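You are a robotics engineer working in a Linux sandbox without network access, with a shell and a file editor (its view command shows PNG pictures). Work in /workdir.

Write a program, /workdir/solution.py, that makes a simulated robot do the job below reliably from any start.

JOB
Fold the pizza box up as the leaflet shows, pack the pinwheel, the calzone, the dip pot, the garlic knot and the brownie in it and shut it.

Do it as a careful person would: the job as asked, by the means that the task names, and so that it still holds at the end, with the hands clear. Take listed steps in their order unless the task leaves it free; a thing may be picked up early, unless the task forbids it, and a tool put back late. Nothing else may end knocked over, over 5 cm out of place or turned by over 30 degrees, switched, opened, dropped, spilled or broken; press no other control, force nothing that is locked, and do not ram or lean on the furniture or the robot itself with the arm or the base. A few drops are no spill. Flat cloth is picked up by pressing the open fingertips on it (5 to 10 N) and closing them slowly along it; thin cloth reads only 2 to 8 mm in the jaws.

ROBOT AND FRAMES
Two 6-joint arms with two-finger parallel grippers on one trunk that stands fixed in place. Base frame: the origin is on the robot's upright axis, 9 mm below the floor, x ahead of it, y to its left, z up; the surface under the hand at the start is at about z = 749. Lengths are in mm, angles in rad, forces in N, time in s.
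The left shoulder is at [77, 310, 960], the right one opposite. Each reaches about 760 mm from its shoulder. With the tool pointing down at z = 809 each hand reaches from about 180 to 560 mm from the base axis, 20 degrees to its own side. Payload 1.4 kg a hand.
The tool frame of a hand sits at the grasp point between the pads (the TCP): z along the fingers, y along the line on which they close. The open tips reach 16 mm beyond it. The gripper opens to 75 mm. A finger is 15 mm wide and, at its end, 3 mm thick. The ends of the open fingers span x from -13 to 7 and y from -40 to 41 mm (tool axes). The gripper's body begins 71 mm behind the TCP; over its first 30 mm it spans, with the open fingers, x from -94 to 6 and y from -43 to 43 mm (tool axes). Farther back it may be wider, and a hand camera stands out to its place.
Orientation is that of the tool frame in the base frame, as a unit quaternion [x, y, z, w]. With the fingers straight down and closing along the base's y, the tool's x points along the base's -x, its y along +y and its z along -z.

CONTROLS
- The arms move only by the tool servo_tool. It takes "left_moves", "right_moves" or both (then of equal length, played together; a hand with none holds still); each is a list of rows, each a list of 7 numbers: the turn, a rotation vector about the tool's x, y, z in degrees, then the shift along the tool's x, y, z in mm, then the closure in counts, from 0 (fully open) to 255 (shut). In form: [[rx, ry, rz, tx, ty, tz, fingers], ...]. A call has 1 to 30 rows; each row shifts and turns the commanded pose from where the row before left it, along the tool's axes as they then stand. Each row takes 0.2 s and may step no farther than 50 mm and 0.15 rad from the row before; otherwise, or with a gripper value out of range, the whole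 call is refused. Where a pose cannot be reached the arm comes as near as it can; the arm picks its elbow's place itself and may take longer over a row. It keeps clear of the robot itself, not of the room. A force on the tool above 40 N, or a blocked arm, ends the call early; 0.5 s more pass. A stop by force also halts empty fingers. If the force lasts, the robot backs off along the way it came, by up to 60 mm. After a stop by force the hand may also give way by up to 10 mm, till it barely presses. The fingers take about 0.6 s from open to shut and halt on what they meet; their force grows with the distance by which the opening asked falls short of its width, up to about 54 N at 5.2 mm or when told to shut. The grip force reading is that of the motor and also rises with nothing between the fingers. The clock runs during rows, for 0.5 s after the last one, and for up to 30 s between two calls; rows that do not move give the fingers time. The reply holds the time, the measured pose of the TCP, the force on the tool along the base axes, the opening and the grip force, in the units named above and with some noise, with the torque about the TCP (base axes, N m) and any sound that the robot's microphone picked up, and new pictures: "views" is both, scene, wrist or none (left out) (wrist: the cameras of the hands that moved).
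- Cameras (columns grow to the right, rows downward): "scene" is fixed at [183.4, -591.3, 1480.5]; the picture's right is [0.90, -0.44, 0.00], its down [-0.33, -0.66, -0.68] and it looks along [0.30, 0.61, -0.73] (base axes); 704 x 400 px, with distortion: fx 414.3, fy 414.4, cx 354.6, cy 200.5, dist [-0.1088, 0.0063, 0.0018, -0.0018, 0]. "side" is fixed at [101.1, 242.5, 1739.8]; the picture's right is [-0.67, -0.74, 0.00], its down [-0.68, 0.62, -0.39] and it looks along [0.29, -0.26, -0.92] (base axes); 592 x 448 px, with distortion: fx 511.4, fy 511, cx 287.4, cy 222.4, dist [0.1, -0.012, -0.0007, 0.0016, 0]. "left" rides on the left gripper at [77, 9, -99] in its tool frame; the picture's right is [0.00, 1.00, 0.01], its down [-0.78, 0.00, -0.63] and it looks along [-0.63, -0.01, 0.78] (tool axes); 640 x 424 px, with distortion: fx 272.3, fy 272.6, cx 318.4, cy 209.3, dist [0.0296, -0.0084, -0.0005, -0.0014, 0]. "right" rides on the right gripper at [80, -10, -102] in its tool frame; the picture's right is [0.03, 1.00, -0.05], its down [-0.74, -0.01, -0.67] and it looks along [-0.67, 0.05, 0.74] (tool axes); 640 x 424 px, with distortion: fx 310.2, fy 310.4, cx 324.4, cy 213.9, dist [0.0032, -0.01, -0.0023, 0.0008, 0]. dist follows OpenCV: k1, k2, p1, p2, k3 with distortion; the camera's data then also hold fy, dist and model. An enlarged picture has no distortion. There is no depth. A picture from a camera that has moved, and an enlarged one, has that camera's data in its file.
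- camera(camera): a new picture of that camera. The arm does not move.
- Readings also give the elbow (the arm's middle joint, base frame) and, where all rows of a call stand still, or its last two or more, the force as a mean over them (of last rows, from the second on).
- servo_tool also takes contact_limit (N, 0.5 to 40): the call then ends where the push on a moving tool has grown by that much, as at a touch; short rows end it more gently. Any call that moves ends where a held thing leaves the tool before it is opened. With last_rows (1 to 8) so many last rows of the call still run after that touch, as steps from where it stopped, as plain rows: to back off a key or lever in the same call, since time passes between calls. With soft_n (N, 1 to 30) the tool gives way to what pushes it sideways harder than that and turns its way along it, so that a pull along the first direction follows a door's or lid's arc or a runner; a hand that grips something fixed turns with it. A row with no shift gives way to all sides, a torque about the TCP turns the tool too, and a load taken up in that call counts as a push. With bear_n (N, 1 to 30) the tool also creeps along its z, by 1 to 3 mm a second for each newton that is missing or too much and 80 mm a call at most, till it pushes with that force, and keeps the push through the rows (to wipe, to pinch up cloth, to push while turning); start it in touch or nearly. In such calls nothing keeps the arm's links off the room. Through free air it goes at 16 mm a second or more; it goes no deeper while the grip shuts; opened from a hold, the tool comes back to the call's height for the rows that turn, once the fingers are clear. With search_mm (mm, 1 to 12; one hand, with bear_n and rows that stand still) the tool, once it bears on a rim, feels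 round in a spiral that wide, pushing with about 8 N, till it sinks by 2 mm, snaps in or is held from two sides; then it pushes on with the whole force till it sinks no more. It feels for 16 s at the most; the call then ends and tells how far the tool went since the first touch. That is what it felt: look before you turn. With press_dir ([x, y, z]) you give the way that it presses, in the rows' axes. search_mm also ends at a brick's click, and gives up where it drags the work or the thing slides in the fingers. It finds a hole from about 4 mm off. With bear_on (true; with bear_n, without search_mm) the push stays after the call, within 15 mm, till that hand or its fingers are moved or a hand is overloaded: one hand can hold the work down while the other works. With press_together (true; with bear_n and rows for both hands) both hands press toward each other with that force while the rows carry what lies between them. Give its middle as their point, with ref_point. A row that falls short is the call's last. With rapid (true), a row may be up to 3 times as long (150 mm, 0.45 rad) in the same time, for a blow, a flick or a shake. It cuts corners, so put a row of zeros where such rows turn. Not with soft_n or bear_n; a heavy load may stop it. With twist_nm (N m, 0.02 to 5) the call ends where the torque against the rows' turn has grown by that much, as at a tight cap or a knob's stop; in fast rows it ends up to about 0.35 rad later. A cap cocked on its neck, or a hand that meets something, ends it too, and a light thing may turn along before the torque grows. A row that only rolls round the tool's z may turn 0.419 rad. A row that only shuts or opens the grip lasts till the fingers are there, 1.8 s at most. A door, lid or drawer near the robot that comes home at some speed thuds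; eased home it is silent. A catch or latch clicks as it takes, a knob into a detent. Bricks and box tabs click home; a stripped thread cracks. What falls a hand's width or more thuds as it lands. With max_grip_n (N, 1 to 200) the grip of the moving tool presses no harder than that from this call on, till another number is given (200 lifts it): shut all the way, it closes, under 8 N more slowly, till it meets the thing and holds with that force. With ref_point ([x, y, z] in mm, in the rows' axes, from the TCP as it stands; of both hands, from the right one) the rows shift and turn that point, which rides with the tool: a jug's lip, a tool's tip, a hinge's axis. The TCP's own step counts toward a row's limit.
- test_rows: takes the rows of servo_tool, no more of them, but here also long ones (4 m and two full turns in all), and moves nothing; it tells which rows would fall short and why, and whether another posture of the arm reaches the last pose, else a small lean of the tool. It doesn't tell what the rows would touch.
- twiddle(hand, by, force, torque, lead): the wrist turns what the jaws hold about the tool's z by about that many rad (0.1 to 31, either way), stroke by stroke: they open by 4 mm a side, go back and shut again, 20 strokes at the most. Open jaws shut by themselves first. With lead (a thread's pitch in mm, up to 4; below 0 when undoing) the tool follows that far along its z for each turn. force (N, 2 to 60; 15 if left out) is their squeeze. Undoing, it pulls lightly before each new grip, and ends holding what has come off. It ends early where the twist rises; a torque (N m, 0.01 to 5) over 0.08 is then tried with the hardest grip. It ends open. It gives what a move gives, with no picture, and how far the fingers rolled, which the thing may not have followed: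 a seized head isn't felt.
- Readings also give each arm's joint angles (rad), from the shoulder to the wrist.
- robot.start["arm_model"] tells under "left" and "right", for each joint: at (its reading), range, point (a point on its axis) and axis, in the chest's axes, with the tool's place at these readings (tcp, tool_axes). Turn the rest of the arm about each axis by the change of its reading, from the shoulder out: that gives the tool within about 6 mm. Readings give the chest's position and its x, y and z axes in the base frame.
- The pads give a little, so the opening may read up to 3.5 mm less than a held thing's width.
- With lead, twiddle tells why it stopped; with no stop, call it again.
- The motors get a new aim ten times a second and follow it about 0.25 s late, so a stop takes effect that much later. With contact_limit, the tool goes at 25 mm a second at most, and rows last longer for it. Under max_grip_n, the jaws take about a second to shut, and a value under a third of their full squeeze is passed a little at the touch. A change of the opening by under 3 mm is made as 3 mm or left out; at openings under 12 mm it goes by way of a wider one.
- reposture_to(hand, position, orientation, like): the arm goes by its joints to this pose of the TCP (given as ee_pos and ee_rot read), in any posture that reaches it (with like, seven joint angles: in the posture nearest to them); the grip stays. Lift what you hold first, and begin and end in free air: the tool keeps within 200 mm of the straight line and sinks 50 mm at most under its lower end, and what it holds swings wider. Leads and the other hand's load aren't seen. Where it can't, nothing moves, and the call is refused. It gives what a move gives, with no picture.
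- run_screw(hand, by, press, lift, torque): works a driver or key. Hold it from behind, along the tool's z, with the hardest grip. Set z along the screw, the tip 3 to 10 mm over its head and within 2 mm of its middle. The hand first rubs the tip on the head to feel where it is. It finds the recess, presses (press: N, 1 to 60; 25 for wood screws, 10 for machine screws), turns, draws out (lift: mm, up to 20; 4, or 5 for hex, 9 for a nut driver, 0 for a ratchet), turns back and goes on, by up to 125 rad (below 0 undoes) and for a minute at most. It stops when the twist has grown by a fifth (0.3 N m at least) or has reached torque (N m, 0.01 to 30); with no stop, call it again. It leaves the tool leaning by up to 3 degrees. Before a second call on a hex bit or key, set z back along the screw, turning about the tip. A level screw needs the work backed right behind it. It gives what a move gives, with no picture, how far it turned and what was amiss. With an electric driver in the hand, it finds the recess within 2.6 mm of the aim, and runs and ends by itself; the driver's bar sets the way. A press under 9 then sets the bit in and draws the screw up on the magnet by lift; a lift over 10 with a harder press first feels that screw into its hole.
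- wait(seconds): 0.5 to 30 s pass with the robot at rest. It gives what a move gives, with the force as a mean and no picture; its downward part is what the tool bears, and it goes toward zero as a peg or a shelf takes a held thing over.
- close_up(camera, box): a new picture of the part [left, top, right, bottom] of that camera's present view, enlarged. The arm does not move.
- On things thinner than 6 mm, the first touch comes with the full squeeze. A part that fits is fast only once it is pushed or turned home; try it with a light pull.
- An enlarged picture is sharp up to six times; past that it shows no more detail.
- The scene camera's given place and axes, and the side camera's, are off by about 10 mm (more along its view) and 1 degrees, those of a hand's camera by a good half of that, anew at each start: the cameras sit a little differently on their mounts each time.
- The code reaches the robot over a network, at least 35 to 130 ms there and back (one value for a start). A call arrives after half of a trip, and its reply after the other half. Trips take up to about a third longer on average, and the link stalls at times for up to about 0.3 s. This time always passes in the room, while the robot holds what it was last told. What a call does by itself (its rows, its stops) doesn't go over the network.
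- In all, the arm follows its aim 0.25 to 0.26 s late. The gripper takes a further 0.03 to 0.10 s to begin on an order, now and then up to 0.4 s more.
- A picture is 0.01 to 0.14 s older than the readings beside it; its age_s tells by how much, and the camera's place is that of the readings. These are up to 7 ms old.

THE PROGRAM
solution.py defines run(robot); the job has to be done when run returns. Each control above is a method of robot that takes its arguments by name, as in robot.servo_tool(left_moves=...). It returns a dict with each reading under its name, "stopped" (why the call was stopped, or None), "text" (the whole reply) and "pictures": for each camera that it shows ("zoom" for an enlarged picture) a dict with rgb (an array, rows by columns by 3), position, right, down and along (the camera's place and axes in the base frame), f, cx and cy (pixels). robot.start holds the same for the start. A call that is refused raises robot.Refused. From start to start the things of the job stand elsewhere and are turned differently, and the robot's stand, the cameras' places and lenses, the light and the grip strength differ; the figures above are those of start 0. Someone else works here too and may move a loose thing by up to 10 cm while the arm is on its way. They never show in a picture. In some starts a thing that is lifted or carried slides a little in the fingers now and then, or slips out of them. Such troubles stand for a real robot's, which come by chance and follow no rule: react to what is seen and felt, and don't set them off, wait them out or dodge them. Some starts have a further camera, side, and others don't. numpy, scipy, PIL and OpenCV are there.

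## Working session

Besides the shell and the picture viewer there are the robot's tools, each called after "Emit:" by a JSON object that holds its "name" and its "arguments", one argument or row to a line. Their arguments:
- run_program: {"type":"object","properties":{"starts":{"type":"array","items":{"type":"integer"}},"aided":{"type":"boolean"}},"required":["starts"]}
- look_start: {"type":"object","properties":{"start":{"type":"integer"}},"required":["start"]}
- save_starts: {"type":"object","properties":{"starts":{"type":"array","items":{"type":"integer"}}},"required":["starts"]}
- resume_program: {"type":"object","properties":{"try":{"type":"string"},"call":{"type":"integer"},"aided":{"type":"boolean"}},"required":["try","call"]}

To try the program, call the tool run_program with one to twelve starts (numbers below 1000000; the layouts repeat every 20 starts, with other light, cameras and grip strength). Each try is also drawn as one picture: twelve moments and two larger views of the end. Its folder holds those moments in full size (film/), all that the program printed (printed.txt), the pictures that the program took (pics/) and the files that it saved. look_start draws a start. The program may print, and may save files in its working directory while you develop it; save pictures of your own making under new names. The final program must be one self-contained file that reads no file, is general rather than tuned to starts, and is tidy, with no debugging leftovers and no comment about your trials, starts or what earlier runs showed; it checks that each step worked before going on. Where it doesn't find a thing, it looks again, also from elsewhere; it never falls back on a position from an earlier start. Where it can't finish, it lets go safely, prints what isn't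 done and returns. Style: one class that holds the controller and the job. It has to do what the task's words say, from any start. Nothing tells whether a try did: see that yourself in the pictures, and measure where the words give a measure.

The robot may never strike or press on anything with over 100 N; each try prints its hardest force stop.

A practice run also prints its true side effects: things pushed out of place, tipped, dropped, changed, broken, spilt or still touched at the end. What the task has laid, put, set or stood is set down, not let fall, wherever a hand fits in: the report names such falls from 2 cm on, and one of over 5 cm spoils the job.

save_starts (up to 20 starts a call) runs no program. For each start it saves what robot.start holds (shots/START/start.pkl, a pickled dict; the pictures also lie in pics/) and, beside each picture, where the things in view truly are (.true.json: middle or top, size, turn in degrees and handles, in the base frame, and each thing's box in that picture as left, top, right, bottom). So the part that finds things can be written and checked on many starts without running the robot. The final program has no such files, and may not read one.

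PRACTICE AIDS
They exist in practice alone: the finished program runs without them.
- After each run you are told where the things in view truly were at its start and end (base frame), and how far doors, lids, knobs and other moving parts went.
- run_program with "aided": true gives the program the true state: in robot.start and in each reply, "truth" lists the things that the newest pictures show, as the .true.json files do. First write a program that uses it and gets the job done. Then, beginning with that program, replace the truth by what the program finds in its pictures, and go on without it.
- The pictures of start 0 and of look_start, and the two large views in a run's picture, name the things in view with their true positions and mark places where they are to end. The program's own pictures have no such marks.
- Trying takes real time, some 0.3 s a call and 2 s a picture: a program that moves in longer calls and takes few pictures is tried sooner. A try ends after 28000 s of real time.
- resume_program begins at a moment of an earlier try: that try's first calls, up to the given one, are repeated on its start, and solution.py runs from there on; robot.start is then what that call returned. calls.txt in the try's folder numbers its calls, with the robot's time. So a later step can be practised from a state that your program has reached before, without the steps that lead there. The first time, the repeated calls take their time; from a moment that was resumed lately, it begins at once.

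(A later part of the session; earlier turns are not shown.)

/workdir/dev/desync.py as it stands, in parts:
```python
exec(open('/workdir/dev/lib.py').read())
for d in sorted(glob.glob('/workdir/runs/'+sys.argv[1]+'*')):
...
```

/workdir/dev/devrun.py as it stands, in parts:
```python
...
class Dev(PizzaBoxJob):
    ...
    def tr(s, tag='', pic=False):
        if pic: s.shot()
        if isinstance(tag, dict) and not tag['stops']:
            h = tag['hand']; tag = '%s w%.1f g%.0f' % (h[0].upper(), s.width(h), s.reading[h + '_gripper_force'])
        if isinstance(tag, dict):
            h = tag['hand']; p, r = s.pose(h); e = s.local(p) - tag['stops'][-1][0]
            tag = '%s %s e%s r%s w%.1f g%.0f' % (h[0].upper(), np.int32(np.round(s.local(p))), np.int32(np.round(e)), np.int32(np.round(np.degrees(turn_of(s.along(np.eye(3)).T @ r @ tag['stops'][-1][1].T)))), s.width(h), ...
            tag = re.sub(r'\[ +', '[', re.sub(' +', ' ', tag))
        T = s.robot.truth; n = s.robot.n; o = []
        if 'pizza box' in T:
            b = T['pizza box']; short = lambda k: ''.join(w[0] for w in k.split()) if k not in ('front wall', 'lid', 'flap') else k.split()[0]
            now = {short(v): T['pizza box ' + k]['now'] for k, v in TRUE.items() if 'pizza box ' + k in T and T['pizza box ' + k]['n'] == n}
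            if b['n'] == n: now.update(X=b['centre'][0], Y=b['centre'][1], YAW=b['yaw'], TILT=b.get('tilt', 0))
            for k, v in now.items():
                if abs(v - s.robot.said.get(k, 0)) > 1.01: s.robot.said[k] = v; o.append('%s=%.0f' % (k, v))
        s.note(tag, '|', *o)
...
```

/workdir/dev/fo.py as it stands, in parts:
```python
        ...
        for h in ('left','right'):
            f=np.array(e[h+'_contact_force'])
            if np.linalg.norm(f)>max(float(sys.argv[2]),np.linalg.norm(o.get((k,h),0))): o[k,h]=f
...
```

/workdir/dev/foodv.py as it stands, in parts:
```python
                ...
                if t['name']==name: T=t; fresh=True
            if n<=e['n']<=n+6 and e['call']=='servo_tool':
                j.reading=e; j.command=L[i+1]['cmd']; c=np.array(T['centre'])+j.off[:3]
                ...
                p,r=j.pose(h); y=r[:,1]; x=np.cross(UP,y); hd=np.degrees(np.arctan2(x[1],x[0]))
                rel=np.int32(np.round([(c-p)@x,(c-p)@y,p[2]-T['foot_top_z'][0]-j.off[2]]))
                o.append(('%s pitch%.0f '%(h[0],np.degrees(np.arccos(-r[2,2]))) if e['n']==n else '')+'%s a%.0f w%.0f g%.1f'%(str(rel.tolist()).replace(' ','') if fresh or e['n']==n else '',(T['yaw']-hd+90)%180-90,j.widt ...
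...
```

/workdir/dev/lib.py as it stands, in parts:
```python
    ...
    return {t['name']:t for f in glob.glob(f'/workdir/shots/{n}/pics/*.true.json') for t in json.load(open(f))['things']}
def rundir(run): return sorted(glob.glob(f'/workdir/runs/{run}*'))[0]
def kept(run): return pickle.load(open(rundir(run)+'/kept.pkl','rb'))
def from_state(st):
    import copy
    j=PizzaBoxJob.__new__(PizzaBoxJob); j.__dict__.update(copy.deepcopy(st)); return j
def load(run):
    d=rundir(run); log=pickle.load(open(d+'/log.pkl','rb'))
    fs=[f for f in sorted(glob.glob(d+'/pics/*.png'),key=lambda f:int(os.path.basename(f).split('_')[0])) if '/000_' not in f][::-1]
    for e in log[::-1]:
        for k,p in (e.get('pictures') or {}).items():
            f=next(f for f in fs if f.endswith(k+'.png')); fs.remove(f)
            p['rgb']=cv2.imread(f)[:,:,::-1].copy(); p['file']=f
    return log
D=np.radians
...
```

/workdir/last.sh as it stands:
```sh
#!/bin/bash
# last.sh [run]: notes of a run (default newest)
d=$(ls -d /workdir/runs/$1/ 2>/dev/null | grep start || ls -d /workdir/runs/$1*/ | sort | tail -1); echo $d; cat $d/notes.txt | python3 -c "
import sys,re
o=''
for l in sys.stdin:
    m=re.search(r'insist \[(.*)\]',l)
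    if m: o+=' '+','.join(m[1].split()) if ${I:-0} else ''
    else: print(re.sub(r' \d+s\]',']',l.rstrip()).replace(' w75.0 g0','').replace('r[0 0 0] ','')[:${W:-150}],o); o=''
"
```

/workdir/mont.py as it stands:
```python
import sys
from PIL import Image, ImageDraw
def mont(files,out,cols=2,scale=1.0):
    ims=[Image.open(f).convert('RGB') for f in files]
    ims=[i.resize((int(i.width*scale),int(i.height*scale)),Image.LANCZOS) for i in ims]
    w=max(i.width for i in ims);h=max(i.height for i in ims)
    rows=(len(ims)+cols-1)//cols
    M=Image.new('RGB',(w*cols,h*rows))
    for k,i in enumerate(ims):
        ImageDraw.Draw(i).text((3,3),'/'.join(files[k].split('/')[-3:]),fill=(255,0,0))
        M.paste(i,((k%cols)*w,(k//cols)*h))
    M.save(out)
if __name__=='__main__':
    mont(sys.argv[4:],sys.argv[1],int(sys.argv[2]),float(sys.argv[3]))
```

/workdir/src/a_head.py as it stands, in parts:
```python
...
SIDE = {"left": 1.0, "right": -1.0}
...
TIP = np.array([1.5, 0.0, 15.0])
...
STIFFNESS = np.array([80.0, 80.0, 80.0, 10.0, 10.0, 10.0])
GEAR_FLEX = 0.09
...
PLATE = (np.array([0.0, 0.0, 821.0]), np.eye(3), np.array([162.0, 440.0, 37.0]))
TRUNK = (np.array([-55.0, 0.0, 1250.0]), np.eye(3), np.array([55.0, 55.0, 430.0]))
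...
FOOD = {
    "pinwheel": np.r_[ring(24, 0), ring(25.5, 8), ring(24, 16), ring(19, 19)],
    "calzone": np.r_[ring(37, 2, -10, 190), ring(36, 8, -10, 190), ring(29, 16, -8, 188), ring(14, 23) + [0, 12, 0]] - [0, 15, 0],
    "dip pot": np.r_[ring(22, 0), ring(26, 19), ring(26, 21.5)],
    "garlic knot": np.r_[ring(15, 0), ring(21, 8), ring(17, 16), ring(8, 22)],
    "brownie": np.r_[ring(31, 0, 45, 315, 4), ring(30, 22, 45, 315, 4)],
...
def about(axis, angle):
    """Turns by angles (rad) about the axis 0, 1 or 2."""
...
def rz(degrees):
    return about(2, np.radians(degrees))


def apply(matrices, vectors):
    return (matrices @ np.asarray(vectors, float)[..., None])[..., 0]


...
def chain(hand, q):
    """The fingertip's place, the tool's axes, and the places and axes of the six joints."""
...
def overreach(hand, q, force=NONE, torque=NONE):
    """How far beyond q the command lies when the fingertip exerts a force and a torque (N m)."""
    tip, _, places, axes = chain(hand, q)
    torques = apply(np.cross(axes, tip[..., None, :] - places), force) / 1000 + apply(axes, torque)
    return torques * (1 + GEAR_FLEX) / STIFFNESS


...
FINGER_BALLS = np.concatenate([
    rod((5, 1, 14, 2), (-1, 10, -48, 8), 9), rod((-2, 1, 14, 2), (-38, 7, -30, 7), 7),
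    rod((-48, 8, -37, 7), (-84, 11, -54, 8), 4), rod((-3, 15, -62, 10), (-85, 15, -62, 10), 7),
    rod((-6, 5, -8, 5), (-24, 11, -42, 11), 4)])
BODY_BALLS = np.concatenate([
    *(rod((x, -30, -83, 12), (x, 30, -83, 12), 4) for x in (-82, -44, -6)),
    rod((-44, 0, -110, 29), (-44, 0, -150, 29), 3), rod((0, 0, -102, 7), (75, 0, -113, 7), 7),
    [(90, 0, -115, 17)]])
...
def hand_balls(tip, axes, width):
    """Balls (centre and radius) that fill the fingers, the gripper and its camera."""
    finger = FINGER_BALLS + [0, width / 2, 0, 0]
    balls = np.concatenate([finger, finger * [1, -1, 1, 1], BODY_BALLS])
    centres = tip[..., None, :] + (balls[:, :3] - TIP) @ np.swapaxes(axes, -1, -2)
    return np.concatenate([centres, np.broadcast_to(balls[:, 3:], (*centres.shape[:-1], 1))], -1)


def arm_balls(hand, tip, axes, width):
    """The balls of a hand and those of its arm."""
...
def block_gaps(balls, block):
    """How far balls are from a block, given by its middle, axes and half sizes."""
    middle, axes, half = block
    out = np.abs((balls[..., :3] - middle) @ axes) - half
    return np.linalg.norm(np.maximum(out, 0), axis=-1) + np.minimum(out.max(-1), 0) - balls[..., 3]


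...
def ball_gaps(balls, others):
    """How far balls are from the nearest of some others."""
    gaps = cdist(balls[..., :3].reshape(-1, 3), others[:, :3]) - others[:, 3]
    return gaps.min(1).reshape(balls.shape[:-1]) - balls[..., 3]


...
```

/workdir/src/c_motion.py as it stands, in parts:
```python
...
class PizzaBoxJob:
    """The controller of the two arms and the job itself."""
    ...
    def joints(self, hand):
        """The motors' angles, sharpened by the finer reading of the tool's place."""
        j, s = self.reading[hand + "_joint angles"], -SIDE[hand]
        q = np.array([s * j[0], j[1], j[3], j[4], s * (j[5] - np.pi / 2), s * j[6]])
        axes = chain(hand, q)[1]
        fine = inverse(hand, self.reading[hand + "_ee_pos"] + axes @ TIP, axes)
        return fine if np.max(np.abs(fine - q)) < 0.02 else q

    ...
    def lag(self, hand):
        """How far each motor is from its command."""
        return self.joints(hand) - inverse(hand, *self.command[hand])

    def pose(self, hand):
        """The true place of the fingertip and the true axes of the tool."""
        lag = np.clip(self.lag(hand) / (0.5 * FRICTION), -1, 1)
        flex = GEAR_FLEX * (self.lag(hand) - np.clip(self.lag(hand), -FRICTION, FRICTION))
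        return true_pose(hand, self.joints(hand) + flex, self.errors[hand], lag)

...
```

```bash
cd /workdir && cat > dev/desync2.py <<'E'
exec(open('/workdir/dev/lib.py').read())
allm=[]
for d in sorted(glob.glob('/workdir/runs/'+sys.argv[1]+'*')):
    L=pickle.load(open(d+'/log.pkl','rb')); j=from_state([e['state'] for e in L if e['state']][-1]); o=[]; last={h:0 for h in SIDE}
    for i,e in enumerate(L[:-1]):
        if e['call']=='servo_tool':
            j.reading=e; j.command=L[i+1]['cmd']
            for h in SIDE:
                q=j.joints(h); r=chain(h,q)[1]; F=np.array(e[h+'_contact_force']); T=np.array(e[h+'_torque'])-np.cross(r@TIP,F)/1000
                est=overreach(h,q,F,T)/(1+GEAR_FLEX); m=np.degrees(j.lag(h)-est); allm.append(np.r_[m,np.degrees(est)])
                big=np.max(np.abs(m)/[1,1,1,2,2,2])
                if big>2 and last[h]<=2: o.append('%d%s%s'%(e['n'],h[0],str(np.int32(np.round(m)).tolist()).replace(' ','')))
                last[h]=big
    print(d[-7:],len(o),*o[:7])
allm=np.array(allm); print(np.percentile(np.abs(allm[:,:6]),[50,90,95],axis=0))
ok=np.abs(allm[:,:3]).max(1)<2
print([np.polyfit(allm[ok,6+k],allm[ok,k],1)[0].round(3) for k in range(6)])
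E
python3 dev/desync2.py 062
```

```text
_start0 119 2l[0,-2,-1,-9,-1,1] 53r[1,1,1,8,2,-1] 112r[0,-1,0,-4,2,-1] 116r[0,-1,-1,-6,3,0] 120r[-1,1,0,8,-3,0] 124r[0,-1,-1,-6,1,-1] 128r[0,-2,0,-6,3,0]
_start1 139 2l[0,2,0,9,-1,0] 12l[-1,-3,-2,-22,2,-4] 50r[0,1,0,8,-3,-2] 70r[0,-2,0,-12,-1,0] 116r[0,0,0,-5,1,0] 122r[0,1,0,4,-1,0] 135r[0,2,-2,-1,2,-1]
start14 140 2l[0,-1,-1,-8,-1,0] 2r[0,-2,-1,-9,1,-1] 12l[-1,2,1,11,-2,2] 69r[0,-2,-1,-13,1,-1] 99l[0,-4,-1,-21,0,2] 112l[0,1,0,6,1,0] 116l[0,-4,-1,-20,-2,2]
start18 134 2l[0,2,1,7,-1,-1] 50r[0,1,0,6,-2,-2] 71r[0,2,1,7,-2,2] 93r[0,1,0,7,-1,-1] 108l[0,-1,-1,-10,1,0] 108r[0,1,1,6,1,0] 116r[0,-1,-1,-8,-1,-1]
_start2 136 2r[0,2,1,9,0,1] 9l[0,1,1,8,2,2] 53r[0,-3,-1,-19,0,4] 71r[-1,2,0,7,1,1] 110l[0,1,1,6,0,-1] 118l[0,-2,0,-13,-2,1] 122l[0,1,1,6,0,-1]
_start3 136 2l[0,2,1,10,-1,0] 2r[0,-1,0,-11,0,0] 42l[-1,2,1,12,0,-2] 62l[0,1,1,4,-1,1] 67l[0,1,1,4,0,1] 95l[1,-2,0,-13,1,-1] 112l[0,2,1,9,0,-1]
_start4 108 2l[0,1,1,8,-1,0] 2r[0,-2,0,-9,1,0] 12l[1,2,1,11,-1,1] 110r[0,1,0,5,-1,1] 120r[0,1,0,6,0,1] 128r[1,-3,-1,-21,1,-3] 138l[1,-3,-1,-21,-2,2]
_start5 98 9l[0,-2,-1,-12,1,-2] 33l[0,2,1,8,2,-2] 53r[1,-3,-2,-17,-2,3] 68r[1,-3,-2,-21,-4,0] 108r[0,1,0,9,-1,2] 112r[0,0,0,5,-1,1] 116r[1,-2,-1,-19,1,-2]
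_start6 124 2l[0,-2,0,-7,0,0] 2r[0,2,1,11,1,1] 29l[-1,-2,0,-9,3,0] 58r[0,-4,-1,-24,0,4] 67r[0,-2,-1,-14,-1,-1] 95l[-1,2,1,10,1,0] 101r[1,-3,-1,-17,0,-3]
_start7 130 9l[0,-1,-2,-8,0,-1] 21l[0,-3,-1,-14,2,-1] 50r[0,-3,-2,-19,-1,2] 71r[0,1,0,6,-2,1] 93r[-1,-1,-2,-11,2,-1] 99l[1,-2,0,-6,0,1] 110r[0,-1,-1,-5,1,-1]
_start8 190 2l[0,2,1,8,0,0] 2r[0,-2,-1,-9,1,1] 56r[-1,-2,-1,-15,0,3] 71r[0,1,0,7,0,1] 91r[0,2,1,10,-2,-1] 108r[0,1,0,5,0,1] 112r[0,1,0,5,-1,0]
_start9 131 2l[0,-2,0,-10,-2,1] 2r[0,-1,0,-10,2,0] 44l[0,-2,-1,-13,-1,2] 55r[0,-3,-1,-15,-2,3] 79r[1,1,1,9,1,2] 99l[1,-2,-1,-13,-2,1] 99r[0,-2,-1,-11,0,-1]
[[ 0.25  1.18  0.57  5.84  0.95  0.63]
 [ 0.74  2.58  1.39 13.07  2.62  2.03]
 [ 0.95  3.31  1.96 16.17  3.33  2.51]]
[np.float64(-0.258), np.float64(0.014), np.float64(-0.122), np.float64(-0.753), np.float64(-0.213), np.float64(-0.399)]
```

```bash
cd /workdir && cat > dev/desync2.py <<'E'
exec(open('/workdir/dev/lib.py').read())
allm=[]
for d in sorted(glob.glob('/workdir/runs/'+sys.argv[1]+'*')):
    L=pickle.load(open(d+'/log.pkl','rb')); j=from_state([e['state'] for e in L if e['state']][-1]); o=[]; last={h:0 for h in SIDE}
    for i,e in enumerate(L[:-1]):
        if e['call']=='servo_tool':
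            j.reading=e; j.command=L[i+1]['cmd']
            for h in SIDE:
                q=j.joints(h); tip,r,places,axes=chain(h,q); F=np.array(e[h+'_contact_force'])
                W=np.linalg.solve(np.c_[np.cross(axes,tip-r@TIP-places)/1000,axes],j.lag(h)*STIFFNESS); m=W[:3]-F; allm.append(np.r_[W,F,e[h+'_torque']])
                big=np.linalg.norm(m)
                if big>8 and last[h]<=8: o.append('%d%s%s'%(e['n'],h[0],str(np.int32(np.round(m)).tolist()).replace(' ','')))
                last[h]=big
    print(d[-7:],len(o),*o[:7])
allm=np.array(allm); m=allm[:,:6]-allm[:,6:]; print(np.percentile(np.abs(m),[50,90,95],axis=0))
ok=np.abs(m[:,:3]).max(1)<8
print([np.polyfit(allm[ok,k],allm[ok,6+k],1).round(3) for k in range(6)])
E
python3 dev/desync2.py 062
```

```text
_start0 82 2l[-5,-6,-4] 12l[-2,8,0] 24l[-10,4,0] 42l[-10,2,-3] 56r[-9,-3,-2] 62l[5,6,4] 65r[-16,-9,-2]
_start1 124 2l[6,7,6] 12l[-8,21,-4] 18l[-16,23,-7] 27r[-3,4,-7] 33r[-3,5,-6] 39l[-23,6,-7] 53r[-15,0,-1]
start14 116 2r[-4,5,-4] 9l[-4,14,-2] 18l[-26,25,-8] 24l[-7,15,1] 36l[-14,1,-1] 45l[-4,-6,-5] 57r[-8,-19,-3]
start18 105 9l[-6,6,0] 15l[-10,17,-4] 21l[-8,-2,0] 36l[-19,28,-8] 47l[-3,-7,-6] 53r[-3,-7,-2] 62r[-9,-19,-2]
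_start2 89 18l[-15,24,-1] 42l[-66,28,-11] 53r[-20,-15,-5] 62r[-11,-32,-7] 71r[6,4,-4] 77r[-16,-24,-8] 83r[-25,-7,-5]
_start3 110 2r[-3,6,-6] 12l[-14,27,-5] 15r[-3,6,-4] 21l[-9,10,-1] 36l[-13,10,-2] 39r[-3,6,-4] 42l[9,-1,2]
_start4 101 2r[-6,9,-7] 12l[4,-9,0] 24l[-6,7,0] 39l[-12,2,-2] 45l[-5,-5,-5] 56r[-9,-18,-2] 62r[-46,-29,-17]
_start5 95 2l[6,8,3] 15l[2,-10,2] 27l[3,-10,1] 36l[-14,9,-2] 42l[-29,44,-10] 56r[11,4,1] 80r[-19,-2,-2]
_start6 96 2l[-5,-7,-5] 12l[-17,30,-8] 29l[-4,15,0] 35l[7,-4,-3] 58r[-18,-35,-9] 70r[3,4,-7] 79r[-56,-20,-13]
_start7 100 9l[18,-9,8] 21l[-11,8,-1] 50l[7,6,3] 50r[-12,-18,-3] 62r[12,0,3] 74r[-35,0,-5] 77l[6,5,3]
_start8 153 9l[-13,34,-8] 15l[-5,8,2] 24l[-32,19,-8] 36l[-10,21,-4] 47l[5,5,4] 50r[3,-8,0] 56r[-13,2,-1]
_start9 88 2l[-6,-7,-6] 2r[-5,5,-6] 23l[-4,27,-3] 55r[-18,2,-1] 73r[-16,-8,-1] 85r[-17,3,-1] 99r[-10,-4,0]
[[ 3.63  2.08  1.9   0.73  1.51  0.3 ]
 [12.31  7.93  5.82  3.06  4.48  1.78]
 [19.72 12.22 10.16  4.42  6.3   2.66]]
[array([ 0.56, -0.11]), array([0.54, 0.07]), array([0.85, 0.86]), array([0.08, 0.02]), array([ 0.03, -0.04]), array([0.03, 0.  ])]
```

```bash
cd /workdir && sed -i 's|W=np.linalg.solve(np.c_\[np.cross(axes,tip-r@TIP-places)/1000,axes\],j.lag(h)\*STIFFNESS)|W=np.r_[np.linalg.lstsq(np.cross(axes,tip-r@TIP-places)/1000,j.lag(h)*STIFFNESS,rcond=None)[0],0,0,0]|' dev/desync2.py && python3 dev/desync2.py 062
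```

```text
_start0 40 15l[7,-1,5] 27l[10,-7,6] 42l[6,1,6] 56r[8,2,4] 65r[9,4,4] 74r[5,-4,6] 83r[5,9,5]
_start1 60 12l[3,-11,5] 18l[8,-7,6] 27l[-1,-7,5] 45l[-5,-1,-6] 53r[8,0,5] 62r[4,9,5] 76r[7,2,-11]
start14 52 18l[6,-5,6] 33l[4,-3,-8] 39l[6,-6,5] 57r[4,10,4] 78r[6,10,7] 84l[4,2,6] 99l[6,-6,6]
start18 74 27l[7,3,5] 36l[4,-5,7] 56r[8,1,6] 62r[5,10,6] 74r[11,0,3] 126l[-7,5,-3] 175r[1,0,-8]
_start2 36 21l[10,-4,6] 21r[-3,2,-7] 30l[5,4,-6] 33r[-2,3,-7] 42l[0,6,7] 53r[6,5,6] 62r[3,9,5]
_start3 53 2l[-3,-3,-7] 56r[7,0,-11] 62r[10,5,4] 85r[9,6,5] 95r[6,0,6] 103l[8,-5,5] 103r[-2,3,-8]
_start4 53 15l[5,-11,6] 27l[7,2,5] 56r[1,6,5] 62r[8,3,7] 77r[10,5,6] 83r[8,6,6] 88l[3,2,8]
_start5 65 27l[5,3,-7] 33l[2,-2,-8] 53r[4,8,4] 65r[5,1,-7] 80r[11,2,4] 99r[6,4,6] 116r[7,6,3]
_start6 66 2r[-2,5,-7] 12l[3,-6,7] 18r[-2,4,-7] 23r[-2,4,-7] 35l[4,-4,-9] 58r[5,10,6] 70r[4,0,-9]
_start7 61 24l[5,-6,6] 42l[8,-7,5] 50r[5,8,6] 56r[4,0,-8] 74r[9,-1,5] 93r[8,-1,3] 112r[1,3,8]
_start8 87 9l[1,-8,8] 24l[10,-6,7] 36l[2,-9,5] 56r[7,-3,4] 71l[-2,-4,-7] 80r[8,6,4] 86l[0,-2,-8]
_start9 47 15l[-1,-3,-7] 23l[0,-9,5] 29l[12,-9,5] 44l[6,-4,6] 55r[7,0,5] 73r[9,2,5] 85r[7,1,5]
[[1.78 1.24 3.46 0.09 0.11 0.07]
 [5.03 3.93 6.6  0.21 0.28 0.13]
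 [6.45 5.04 7.84 0.32 0.52 0.15]]
 ** On entry to DLASCL parameter number  4 had an illegal value
 ** On entry to DLASCL parameter number  4 had an illegal value
 ** On entry to DLASCL parameter number  4 had an illegal value
 ** On entry to DLASCL parameter number  4 had an illegal value
 ** On entry to DLASCL parameter number  5 had an illegal value
 ** On entry to DLASCL parameter number  4 had an illegal value
numpy/lib/_polynomial_impl.py:674: RuntimeWarning: invalid value encountered in divide
  lhs /= scale
Traceback (most recent call last):
  File "/workdir/dev/desync2.py", line 17, in <module>
    print([np.polyfit(allm[ok,k],allm[ok,6+k],1).round(3) for k in range(6)])
           ~~~~~~~~~~^^^^^^^^^^^^^^^^^^^^^^^^^^^
numpy.linalg.LinAlgError: SVD did not converge in Linear Least Squares
```

```bash
cd /workdir && cat > dev/desync3.py <<'E'
exec(open('/workdir/dev/lib.py').read())
J=[];Tq=[];Y=[]
for d in ('062_start9','062_start4'):
    L=pickle.load(open(rundir(d)+'/log.pkl','rb')); j=from_state([e['state'] for e in L if e['state']][-1])
    for i,e in enumerate(L[:-1]):
        if e['call']=='servo_tool':
            j.reading=e; j.command=L[i+1]['cmd']
            for h in SIDE:
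                q=j.joints(h); tip,r,places,axes=chain(h,q); J.append(np.c_[np.cross(axes,tip-r@TIP-places)/1000,axes]); Tq.append(j.lag(h)*STIFFNESS); Y.append(np.r_[e[h+'_contact_force'],e[h+'_torque']])
J,Tq,Y=map(np.array,(J,Tq,Y))
def pred(x):
    w=np.array([1,1,1,x[2],x[2],x[2]]); A=J*w[:,None]
    return apply(np.linalg.inv(A.transpose(0,2,1)@A+np.diag([x[0]**2]*3+[x[1]**2]*3))@A.transpose(0,2,1),Tq*w)
f=least_squares(lambda x:((pred(x)-Y)*[1,1,1,20,20,20]).ravel(),[0.02,1,1],loss='soft_l1'); print(f.x); print(np.percentile(np.abs(pred(f.x)-Y),[50,90,99,100],axis=0))
E
python3 dev/desync3.py
```

```text
[0.08 2.62 0.95]
[[ 1.84  1.23  3.    0.07  0.1   0.06]
 [ 4.92  3.31  5.5   0.19  0.31  0.13]
 [ 9.52  5.76  6.99  0.58  0.85  0.25]
 [14.32 10.42  8.95  2.81  1.15  0.68]]
```

```bash
cd /workdir && for s in 1 7; do W=120 ./last.sh 062_start$s | grep -B11 "TROUBLE stopped in row . (left" | head -11 | cut -c1-110; done; for s in 6 14; do W=140 ./last.sh 062_start$s | grep -B5 -A3 "TROUBLE stopped.*blocked" | grep -v -E "fits|TROUBLE"; done; W=190 ./last.sh 062_start14 | grep -B8 "TROUBLE.*robot's body" | head -9
```

```text
[106] L [-2 92 7] e[-2 4 0] r[1 0 0] w74.8 g0 | X=339 Y=-169 YAW=5 
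[108] R [117 -84 5] e[-3 -4 1] r[0 1 -1] | 
[110] R [117 -83 4] e[1 -3 1] | 
[112] R w64.6 g16 | 
[114] R [104 -83 14] e[-5 -3 -4] r[0 1 0] w46.1 g0 | fs=4 
[116] R [110 -78 22] e[0 2 -3] w40.3 g0 | 
[118] R [135 -78 75] e[15 2 2] r[0 -3 0] | 
[120] R [116 -79 4] e[-3 1 1] r[0 1 0] | 
[122] R [115 -79 3] e[-2 1 0] w74.6 g0 | 
[124] R w66.1 g17 | 
[126] !! stopped in row 9 (left hand): the force on the tool passed its limit at 40 N (the readings are from a
[104] L [0 90 9] e[0 2 2] w74.7 g0 | X=386 Y=-83 YAW=7 
[106] R [-123 -83 4] e[-3 -3 0] r[0 1 0] | 
[108] R [-123 -83 3] e[-7 -3 0] r[-1 1 0] w74.7 g0 | 
[110] R w59.4 g18 | 
[112] R [-115 -84 15] e[-6 -4 -3] r[-1 1 0] w46.2 g0 | ns=9 
[114] R [-109 -82 22] e[0 -2 -2] w40.8 g0 | 
[116] R [-123 -84 73] e[-3 -4 -1] r[0 1 0] | X=388 
[118] R [-121 -82 5] e[-1 -2 2] r[0 0 -1] | 
[120] R [-121 -82 2] e[-5 -2 0] r[-1 1 0] w74.7 g0 | 
[122] R w57.3 g19 | 
[124] !! stopped in row 8 (left hand): the force on the tool passed its limit at 40 N (the readings are from a
[610] L [-101 37 39] e[-4 7 -17] r[2 1 0] w2.2 g50 | ns=85 Y=-156 TILT=6 
[612] R [-19 -167 37] e[1 -7 -10] r[0 0 -1] w75.1 g0 | front=6 wt=3 iw=2 bw=-2 X=395 Y=-153 
[614] L [-101 38 21] e[-4 8 -7] r[2 0 0] w2.2 g50 | ns=90 front=9 wt=5 iw=4 bw=0 TILT=0 
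[616] R [-20 -63 111] e[0 -2 -2] r[1 1 -1] w75.1 g0 | nfe=90 ffe=90 front=90 wt=6 iw=5 
[618] !! stopped in row 11 (right hand): the arm was blocked; the commanded pose is now the measured one 
[620] !! ['the right forearm leant on something, up to 6 N'] 
[622] !! ['the right forearm leant on something, up to 6 N'] 
[625] !! ['the right forearm leant on something, up to 5 N'] 
--
[643]   confirm 913 2624 913 
[645] L [-94 33 29] e[3 3 1] w55.4 g0 | 
[647] L w2.2 g50 | ns=90 X=399 
[649] L [-92 32 29] e[5 2 1] w2.2 g50 | nfe=87 
[651] !! stopped in row 7 (right hand): the arm was blocked; the commanded pose is now the measured one 
[669] seen [-0.2 -0.1  0.1] | ns=88 nfe=86 
[669] MARK front up 
[631] L [-95 31 49] e[2 1 -7] w2.0 g60 | ns=84 TILT=6 
[633] R [-21 -166 40] e[-1 -6 -7] r[-1 0 0] | front=6 wt=3 iw=2 Y=-195 
[635] L [-97 31 30] e[0 1 2] w2.0 g60 | ns=90 front=11 wt=6 iw=5 TILT=0 
[637] R [-21 -64 112] e[-1 -2 0] r[0 1 0] | fs=86 nfe=90 ffe=90 front=90 wt=7 iw=6 
[639] !! stopped in row 11 (right hand): the arm was blocked; the commanded pose is now the measured one 
[643] !! ['the right forearm leant on something, up to 4 N'] 
[657] seen [1.1 0.3 0. ] | ns=87 nfe=84 ffe=84 front=46 wt=1 iw=1 
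[828] R [-1 -99 22] e[-1 -1 0] w55.4 g0 | 
[830] R w8.7 g60 | wt=81 
[832] R [-1 -100 22] e[-1 -2 0] w8.7 g60 | 
[833] SHORT left hand would fall short: row 7 (row 7: the arm would meet the robot's body; short by 6.0 mm and 0.0 rad; no [-61 -22 167 -13   2 109] 
[834] SHORT left hand would fall short: row 7 (row 7: the arm would meet the robot's body; short by 7.0 mm and 0.0 rad; no [-60 -21 167 -14   3 110] 
[835] SHORT left hand would fall short: row 7 (row 7: the arm would meet the robot's body; short by 8.0 mm and 0.0 rad; no [-59 -20 166 -14   4 111] 
[836] SHORT left hand would fall short: row 7 (row 7: the arm would meet the robot's body; short by 9.0 mm and 0.0 rad; no [-58 -19 166 -14   5 112] 
[837] SHORT left hand would fall short: row 7 (row 7: the arm would meet the robot's body; short by 11.0 mm and 0.0 rad; n [-57 -19 166 -14   6 112] 
[837] TROUBLE the arm would meet the robot's body 
```

```bash
cd /workdir && python3 - <<'E'
exec(open('/workdir/dev/lib.py').read())
for run,ns in (('062_start6',(616,618,620,622,625,651)),('062_start14',(637,639,643))):
    L=pickle.load(open(rundir(run)+'/log.pkl','rb')); j=from_state(kept(run)['mark cal']); print(run,{k:v['position'] for k,v in j.fixed.items()},j.blocks['leaflet'][0])
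    for i,e in enumerate(L):
        if e['n'] in ns:
            j.reading=e; j.command=L[i+1]['cmd']; q=j.joints('right'); P=chain('right',q)
            B=arm_balls('right',*j.pose('right'),75); print(e['n'],np.int32(np.degrees(q)),np.int32(P[0]),'elbow',np.int32(P[2][2]),'wrist',np.int32(P[2][3]),e['right_contact_force'],ball_gaps(B,arm_balls('left',*j.pose('left'),5)).min().round())
E
grep -l "leant" runs/0[45]*/notes.txt | tr '\n' ' '; ls runs/062_start6/film runs/062_start6/pics | head -24 | tr '\n' ' '; python3 mont.py /tmp/m.png 2 0.9 runs/062_start6/pics/000_scene.png runs/062_start14/pics/000_scene.png runs/062_start6/pics/000_side.png runs/062_start14/pics/000_side.png
```

```text
062_start6 {'scene': array([ 210.3 , -540.73, 1430.42]), 'side': array([ 262.24,   33.03, 1731.68])} [745.7  141.59 724.08]
616 [ -1  33  94  58 -32 -11] [ 388 -220  853] elbow [ 224 -305 1180] wrist [ 455 -312 1079] [8.7, -3.7, -1.1] 39.0
618 [-20  49  69  77 -27 -33] [ 413 -367  837] elbow [ 267 -377 1130] wrist [ 494 -462 1062] [7.5, -4.5, 1.5] 153.0
620 [-20  49  70  77 -27 -33] [ 413 -367  837] elbow [ 267 -377 1131] wrist [ 494 -461 1062] [7.8, -3.4, 1.8] 152.0
622 [-20  49  70  77 -27 -33] [ 413 -367  837] elbow [ 267 -377 1130] wrist [ 494 -461 1061] [6.9, -2.9, 1.7] 130.0
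625 [-20  49  70  76 -27 -33] [ 414 -366  835] elbow [ 266 -376 1131] wrist [ 493 -460 1061] [7.5, -3.6, 1.7] 130.0
651 [-18  50  72  65 -17 -29] [ 433 -393  798] elbow [ 272 -372 1127] wrist [ 497 -449 1042] [0.4, 0.7, -0.1] 146.0
062_start14 {'scene': array([ 829.88,  427.55, 1444.48]), 'side': array([ 184.64,  -60.55, 1810.74])} [736.61 -79.49 709.97]
637 [-11  27 106  53 -35 -14] [ 358 -262  848] elbow [ 197 -327 1195] wrist [ 411 -370 1068] [6.9, -5.9, -1.2] 35.0
639 [-32  44  82  71 -29 -38] [ 367 -422  826] elbow [ 232 -411 1148] wrist [ 426 -537 1048] [1.9, -1.2, 0.7] 141.0
643 [-32  44  82  71 -29 -38] [ 367 -422  826] elbow [ 232 -411 1148] wrist [ 426 -537 1048] [1.4, -1.9, 1.5] 126.0
runs/053_start17/notes.txt runs/062_start6/film: 00_0s.png 01_56s.png 02_144s.png 03_211s.png 04_318s.png 05_458s.png 06_640s.png 07_756s.png 08_847s.png 09_974s.png 10_1188s.png 11_1379s.png  runs/062_start6/pics: 000_left.json 000_left.png 000_right.json 000_right.png 000_scene.json 000_scene.png 000_side.json 000_side.png 003_scene.json 
```

```bash
cd /workdir && python3 - <<'E'
exec(open('/workdir/dev/lib.py').read())
rows=[]
for d in sorted(glob.glob('/workdir/runs/062*'))+[rundir('053_start17')]+sorted(glob.glob('/workdir/runs/059*')):
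    L=pickle.load(open(d+'/log.pkl','rb')); j=PizzaBoxJob.__new__(PizzaBoxJob); last={}
    for i,e in enumerate(L):
        if e['call']=='servo_tool':
            j.reading=e
            for h in SIDE:
                q=j.joints(h); tip,r,pl,ax=chain(h,q); cam=tip+r@(BODY_BALLS[-1,:3]-TIP); r2=about(2,q[0])@about(1,q[1]+q[2]); c=(cam-pl[3])@r2
                flag=(h+' forearm' in e['text']) or (h in str(e['stopped']) and 'blocked' in str(e['stopped']))
                if (c[0]<110 or flag) and np.abs(q-last.get(h,0)).max()>0.02: rows.append((np.hypot(c[0],c[1]),d[-11:],e['n'],h,np.int32(c),np.int32(np.degrees(q[3:])),flag))
                last[h]=q
rows.sort(key=lambda r:r[0])
for k,r in enumerate(rows):
    if k<8 or r[-1]: print(k,'%.0f'%r[0],*r[1:])
E
```

```text
0 62 059_start13 44 left [ 30  53 202] [ 20  44 108] False
1 75 059_start11 1120 right [ 74  -1 167] [-22   0   0] False
2 78 /062_start9 35 left [  9  77 193] [-3 35 81] False
3 79 059_start12 83 right [ 38 -69 195] [ 17 -39 -99] False
4 79 /062_start7 1284 right [ 53  58 190] [-4 37 58] False
5 81 059_start10 36 left [ 19  78 192] [-1 35 80] False
6 83 059_start11 9 left [ 19 -80 189] [  16  -32 -105] False
7 84 059_start11 1118 right [ 83  -1 163] [-19   0   0] False
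1823 169 053_start17 1230 left [140 -93 -51] [ 66  10 -39] True
1844 171 053_start17 1317 left [142 -95 -42] [ 63  10 -40] True
1859 175 053_start17 1146 left [145 -98 -18] [ 54  10 -42] True
1863 179 /062_start6 618 right [174 -42 -75] [ 77 -27 -33] True
1864 183 /062_start3 665 right [154 -97  53] [ 42 -10 -54] True
1865 184 /062_start6 651 right [177 -47 -47] [ 65 -17 -29] True
1866 190 062_start14 639 right [184 -47 -49] [ 71 -29 -38] True
1867 192 053_start17 1399 right [188 -32 -38] [ 65 -32 -32] True
```

View /tmp/m.png

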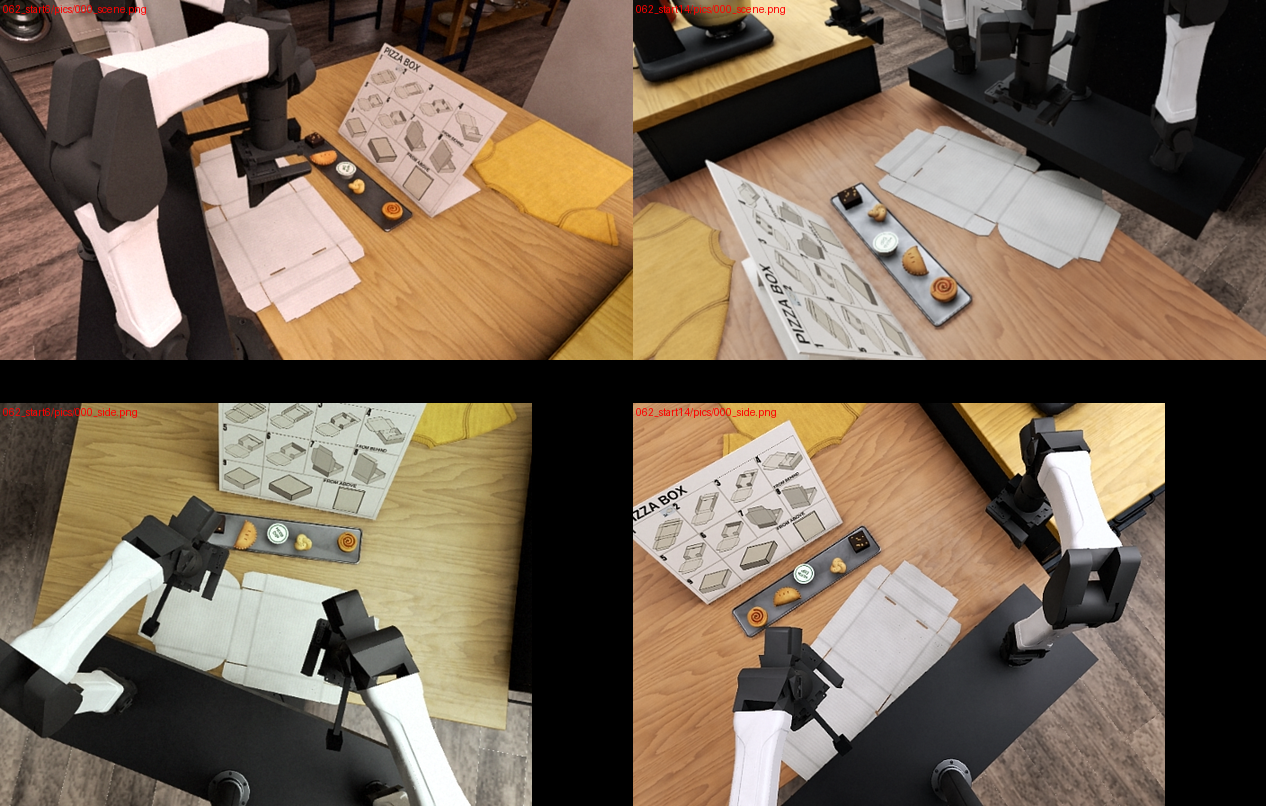

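```bash
cd /workdir && python3 - <<'E'
exec(open('/workdir/dev/lib.py').read())
rows=[]
for d in sorted(glob.glob('/workdir/runs/062*'))+[rundir('053_start17')]+sorted(glob.glob('/workdir/runs/059*')):
    L=pickle.load(open(d+'/log.pkl','rb')); j=PizzaBoxJob.__new__(PizzaBoxJob); last={}
    for i,e in enumerate(L):
        if e['call']=='servo_tool':
            j.reading=e
            for h in SIDE:
                q=j.joints(h); tip,r,pl,ax=chain(h,q)
                flag=(h+' forearm' in e['text']) or (h in str(e['stopped']) and 'blocked' in str(e['stopped']))
                if np.abs(q-last.get(h,0)).max()>0.02: rows.append((d[-11:],e['n'],h,np.int32(np.degrees(q)),np.int32(pl[2]),np.int32(pl[3]),np.int32(tip+r@(BODY_BALLS[-1,:3]-TIP)),flag))
                last[h]=q
for r in rows:
    if r[-1]:
        print(*r[:-1]); 
        for o in sorted((o for o in rows if not o[-1]),key=lambda o:np.abs(o[3][3:]-r[3][3:]).max())[:2]: print('      ',*o[:4])
E
grep -B3 -A2 "^\[665" runs/062_start3/notes.txt | cut -c1-150 | grep -v insist;  grep -E "leant|blocked" runs/053_start17/notes.txt | head -5 | cut -c1-140
```

```text
062_start14 639 right [-32  44  82  71 -29 -38] [ 232 -411 1148] [ 426 -537 1048] [ 274 -495  930]
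       062_start14 648 right [-32  43  81  73 -29 -38]
       062_start14 620 right [-30  39  86  71 -30 -35]
/062_start3 665 right [ 30   0 135  42 -10 -54] [  77 -289 1223] [ 263 -180 1091] [ 249 -302  944]
       059_start19 101 right [ 17  18 111  41  -9 -55]
       059_start19 122 right [ 16  16 114  41 -10 -54]
/062_start6 618 right [-20  49  69  77 -27 -33] [ 267 -377 1130] [ 494 -462 1062] [ 337 -449  948]
       /062_start1 727 right [-22  44  77  75 -28 -32]
       /062_start3 814 right [-33  45  82  75 -29 -34]
/062_start6 651 right [-18  50  72  65 -17 -29] [ 272 -372 1127] [ 497 -449 1042] [ 351 -449  920]
       062_start14 659 right [-28  42  82  63 -18 -30]
       /062_start8 624 right [-27  40  86  63 -19 -28]
053_start17 1146 left [-40  57  58  54  10 -42] [ 246  143 1100] [ 434  -14 1044] [308 -37 922]
       062_start14 751 left [-36   8  98  52  14 -43]
       /062_start9 1321 left [-41  46  81  51   8 -46]
053_start17 1230 left [-41  69  38  66  10 -39] [ 258  121 1053] [ 446  -46 1036] [315 -54 918]
       053_start17 1232 left [-42  69  38  68  10 -39]
       053_start17 1319 left [-44  67  42  65  10 -41]
053_start17 1317 left [-44  66  42  63  10 -40] [ 245  114 1064] [ 424  -62 1042] [295 -69 921]
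       053_start17 1319 left [-44  67  42  65  10 -41]
       059_start19 215 right [ 31 -32 122  65  12 -42]
053_start17 1399 right [-31  31 101  65 -32 -32] [ 195 -383 1184] [ 382 -498 1059] [ 231 -444  948]
       /059_start3 790 right [-28  55  82  66 -30 -33]
       059_start19 579 right [-15 -26 130  62 -29 -34]
[662 756s] R [-97 -1 31] e[1 -1 3] r[0 0 0] w2.1 g51 | ns=89 Y=-180 YAW=0
[663 756s] SHORT right hand would fall short: row 6 (row 6: the arm would meet the other arm; short by 19.0 mm and 0.0 rad; no  [ 31   0 133  44  -9 -
[665 756s] !! ['the right forearm leant on something, up to 7 N']
[665 758s] R [-97 -4 102] e[1 -4 -1] r[0 0 -1] w40.0 g0 | ns=85
[675 771s]   fits [[2733, 67]]
[675 771s] seen [-0.3  0.4  0. ] |
[1146 1180s] !! ['the left forearm leant on something, up to 6 N']
[1230 1266s] !! ['the left forearm leant on something, up to 4 N']
[1317 1358s] !! ['the left forearm leant on something, up to 4 N']
[1399 1445s] !! stopped in row 9 (right hand): the arm was blocked; the commanded pose is now the measured one
[1399 1447s] TROUBLE stopped in row 9 (right hand): the arm was blocked; the commanded pose is now the measured one
```

```bash
cd /workdir && python3 - <<'E'
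exec(open('/workdir/dev/lib.py').read())
import re
seen=[]
for f in sorted(glob.glob('/workdir/runs/0[56]*/notes.txt')):
    for m in re.finditer(r"\[(\d+) .*SHORT (\w+) hand.*robot's body.*\[([-\d ]+)\]",open(f).read()):
        q=np.array(m[3].split(),float)
        if any(np.abs(q-s).max()<6 for s in seen): continue
        seen.append(q); h=m[2]; tip,r,pl,_=chain(h,D(q)); B=arm_balls(h,tip,r,75); cam=tip+r@(BODY_BALLS[-1,:3]-TIP)
        g=block_gaps(B[:-7],PLATE); up=B[-7:]; gu=ball_gaps(hand_balls(tip,r,75),up)
        print(f[14:25],m[1],h,q,'tip',np.int32(tip),'cam',np.int32(cam),'plate %.0f #%d'%(g.min(),g.argmin()),'trunk %.0f'%block_gaps(B,TRUNK).min(),'upper %.0f #%d'%(gu.min(),gu.argmin()))
print(2*len(FINGER_BALLS),len(BODY_BALLS))
E
grep -A3 "first near wing" runs/062_start14/notes.txt | cut -c1-120
```

```text
056_start12 222 left [-60.  41. 131.  -3. -22.  36.] tip [287  90 690] cam [238 174 813] plate 15 #85 trunk 130 upper 156 #84
056_start12 282 left [-25.   3. 153.   8.   4.  14.] tip [255 207 766] cam [161 284 865] plate -9 #84 trunk 203 upper 28 #84
056_start12 285 left [-24.   9. 152.   4.   5.  15.] tip [260 206 750] cam [169 284 851] plate -10 #84 trunk 203 upper 41 #84
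056_start15 176 right [ 53.  27. 121.  19.   4.  30.] tip [256 -22 760] cam [151 -72 866] plate -8 #84 trunk 136 upper 166 #84
056_start16 111 left [-31.  23. 138.  13.  -5.  -3.] tip [273 187 732] cam [178 225 851] plate -1 #84 trunk 196 upper 67 #84
056_start16 113 left [-24.  20. 143.  10.  -3.   7.] tip [272 221 732] cam [179 267 851] plate 1 #84 trunk 203 upper 53 #84
056_start2/ 105 left [-17.  14. 147.   7.   2.  10.] tip [280 234 744] cam [178 286 853] plate -0 #84 trunk 207 upper 48 #84
056_start8/ 180 right [ 14.   8. 152.   7.  -7. -18.] tip [ 263 -240  752] cam [ 167 -309  856] plate -12 #84 trunk 208 upper 37 #84
056_start8/ 183 right [ 13.  14. 150.   4.  -8. -19.] tip [ 272 -240  738] cam [ 177 -309  842] plate -1 #84 trunk 208 upper 52 #84
062_start14 833 left [-61. -22. 167. -13.   2. 109.] tip [243  45 877] cam [283 153 984] plate 5 #49 trunk 121 upper 85 #76
062_start14 978 left [-64. -12. 167. -32.  -9. 114.] tip [271  24 902] cam [ 281  139 1009] plate 2 #57 trunk 129 upper 105 #76
062_start3/ 584 left [-68.  30. 102.  24.   5.  12.] tip [ 217 -107  817] cam [196  24 899] plate 2 #37 trunk 112 upper 218 #84
62 23
[794 837s] first near wing 0.00 157
[794 837s] margins [-14.8, -5.11, -18.0]
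[794 837s] move [ 367.4 -182.1  734.2    3.9] by [ 11.8 -12.8   0.    2.2] 5.96 [59.4]
[799 850s]   confirm 2247 5321 2247
```

```bash
cd /workdir && grep -h "SHORT.*other arm" runs/062*/notes.txt | sed -E 's/hand would fall short: //; s/the arm would meet the //' | cut -c1-150 | awk 'NR%2==1' | head -14; W=150 ./last.sh 062_start7 | grep -B16 "TROUBLE the arm would meet" | grep -v SHORT | head -12
```

```text
[824 837s] SHORT left row 14 (row 14: other arm; short by 8.0 mm and 0.0 rad; no  [-37  35  61  51  22 -55]
[826 837s] SHORT left row 15, 16 (row 15: other arm; short by 4.0 mm and 0.0 rad; [-37  34  62  51  23 -55]
[828 837s] SHORT left row 17, 18 (row 17: other arm; short by 4.0 mm and 0.0 rad; [-37  34  62  51  23 -55]
[894 921s] SHORT left row 15 (row 15: other arm; short by 4.0 mm and 0.0 rad; no  [-39  48  39  60  19 -62]
[896 921s] SHORT left row 17 (row 17: other arm; short by 4.0 mm and 0.0 rad; no  [-39  48  39  60  19 -62]
[658 754s] SHORT right row 1 (row 1: other arm; short by 4.0 mm and 0.017 rad; no [ 31  14 140  24  -9 -52]
[711 784s] SHORT left row 15 (row 15: other arm; short by 6.0 mm and 0.0 rad; no  [-38  39  57  56  21 -50]
[713 784s] SHORT left row 17 (row 17: other arm; short by 4.0 mm and 0.0 rad; no  [-38  39  57  56  21 -50]
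[715 784s] SHORT left row 19 (row 19: other arm; short by 4.0 mm and 0.0 rad; no  [-38  39  57  56  21 -50]
[689] first back wall 0.00 90 
[689] margins [16.1, 10.8] 
[694]   confirm 1838 3419 1838 
[696] R [-1 -99 22] e[-1 -1 0] r[0 1 -1] w55.8 g0 | 
[698] R w8.7 g50 | X=361 
[700] R [-1 -99 22] e[-1 -1 0] r[0 0 -1] w8.7 g50 | 
[702] L [29 375 24] e[-1 0 -1] | 
[704] R [-3 -100 27] e[-3 -2 -5] r[-1 1 -1] w8.7 g50 | lid=-2 X=358 TILT=8 
[706] L [29 327 61] e[-1 4 -7] | lid=0 
[708] R [-5 -103 22] e[-5 -5 0] r[-1 1 0] w8.7 g50 | lid=7 Y=-92 TILT=0 
[710] L [29 226 221] e[-1 8 -11] r[1 1 0] | lid=18 flap=2 
[715] TROUBLE the arm would meet the other arm 
```

```bash
cd /workdir && cat > dev/inbox.py <<'E'
exec(open('/workdir/dev/lib.py').read())
for d in sorted(glob.glob('/workdir/runs/'+sys.argv[1]+'*')):
    L=pickle.load(open(d+'/log.pkl','rb')); last={}; o={}
    for e in L:
        T={t['name']:t for t in e.get('truth') or []}
        if 'pizza box' not in T: continue
        b=T['pizza box']
        for k in FOOD:
            if k in T:
                p=(np.array(T[k]['centre'])-b['centre'])@rz(b['yaw']); p[2]=T[k]['foot_top_z'][0]-b['centre'][2]
                if np.abs(p[:2]).max()<95 and (k in last or p[2]<3) and np.linalg.norm(p-last.get(k,999))>2.9: last[k]=p; o.setdefault(k,[]).append('%d:%s'%(e['n'],str(np.int32(np.round(p)).tolist()).replace(' ','')))
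    if o: print(d[-7:],[l[1:5] for l in open(d+'/notes.txt') if 'to shut' in l],*[k[:4]+' '+' '.join(v[:6]) for k,v in o.items()],sep=' | ')
E
python3 dev/inbox.py 062; W=110 ./last.sh 062_start14 | sed -n '/MARK to shut/,$p' | tail -12
```

```text
start14 | ['1463'] | pinw 1177:[45,60,2] | calz 1281:[49,-40,2] 1535:[51,-41,2] | dip  1337:[-50,58,2] | garl 1391:[-56,-53,2] 1519:[-55,-56,2] | brow 1447:[-14,-7,2] 1474:[-11,-5,2]
start18 | ['1878'] | pinw 1515:[52,50,2] | calz 1692:[-41,55,2] | dip  1748:[-42,-50,2] | garl 1806:[46,-59,2] | brow 1864:[10,-2,2]
_start5 | ['1311'] | pinw 1075:[57,55,2] | calz 1129:[-44,53,2] | dip  1185:[-55,-51,2] | garl 1241:[49,-53,2] | brow 1295:[1,-4,2]
_start7 | ['1306'] | pinw 1064:[57,55,1] 1319:[58,52,0] | calz 1120:[-54,53,1] 1360:[-55,50,1] | dip  1176:[42,-48,1] | garl 1232:[-45,-55,1] | brow 1284:[-17,7,1]
_start9 | ['1261'] | pinw 1021:[55,53,1] | calz 1077:[-44,49,1] | dip  1129:[50,-44,1] | garl 1189:[-54,-48,1] | brow 1247:[-1,-8,1]
[1497] R [-2 -123 31] e[-2 -3 1] w34.7 g0 | 
[1501] L [2 88 183] e[2 1 1] r[-1 -1 0] w0.0 g42 | lid=19 
[1503] L [0 -17 108] e[0 1 4] r[-1 0 0] w0.0 g42 | lid=66 
[1505] R [-1 -92 148] e[-1 -2 0] r[0 0 1] w34.7 g0 | 
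[1507] R [0 -93 109] e[0 0 3] w34.7 g0 | lid=71 flap=58 
[1509] L [-1 110 37] e[-1 4 -1] w0.0 g42 | nbe=90 fbe=90 bw=90 
[1543] R [-3 -81 53] e[-3 0 0] r[-1 0 0] w34.7 g0 | bw=88 flap=86 X=346 Y=-136 
[1545] R [3 -108 126] e[3 -1 -1] r[-1 0 0] w34.7 g0 | lid=94 
[1547] L [3 200 109] e[3 0 -1] r[0 -1 1] w0.0 g42 | 
[1553]   fits [[1856, 57], [2636, 74], [2495, 68], [1975, 59], [1903, 57]] 
[1553] seen [-0.8 -0.2 -0.1] WRONG nfe=72(90)  WRONG wt=94(82)  WRONG iw=86(97) | nw=89 
[1555] real 3063.1 cpu 351.1 
```

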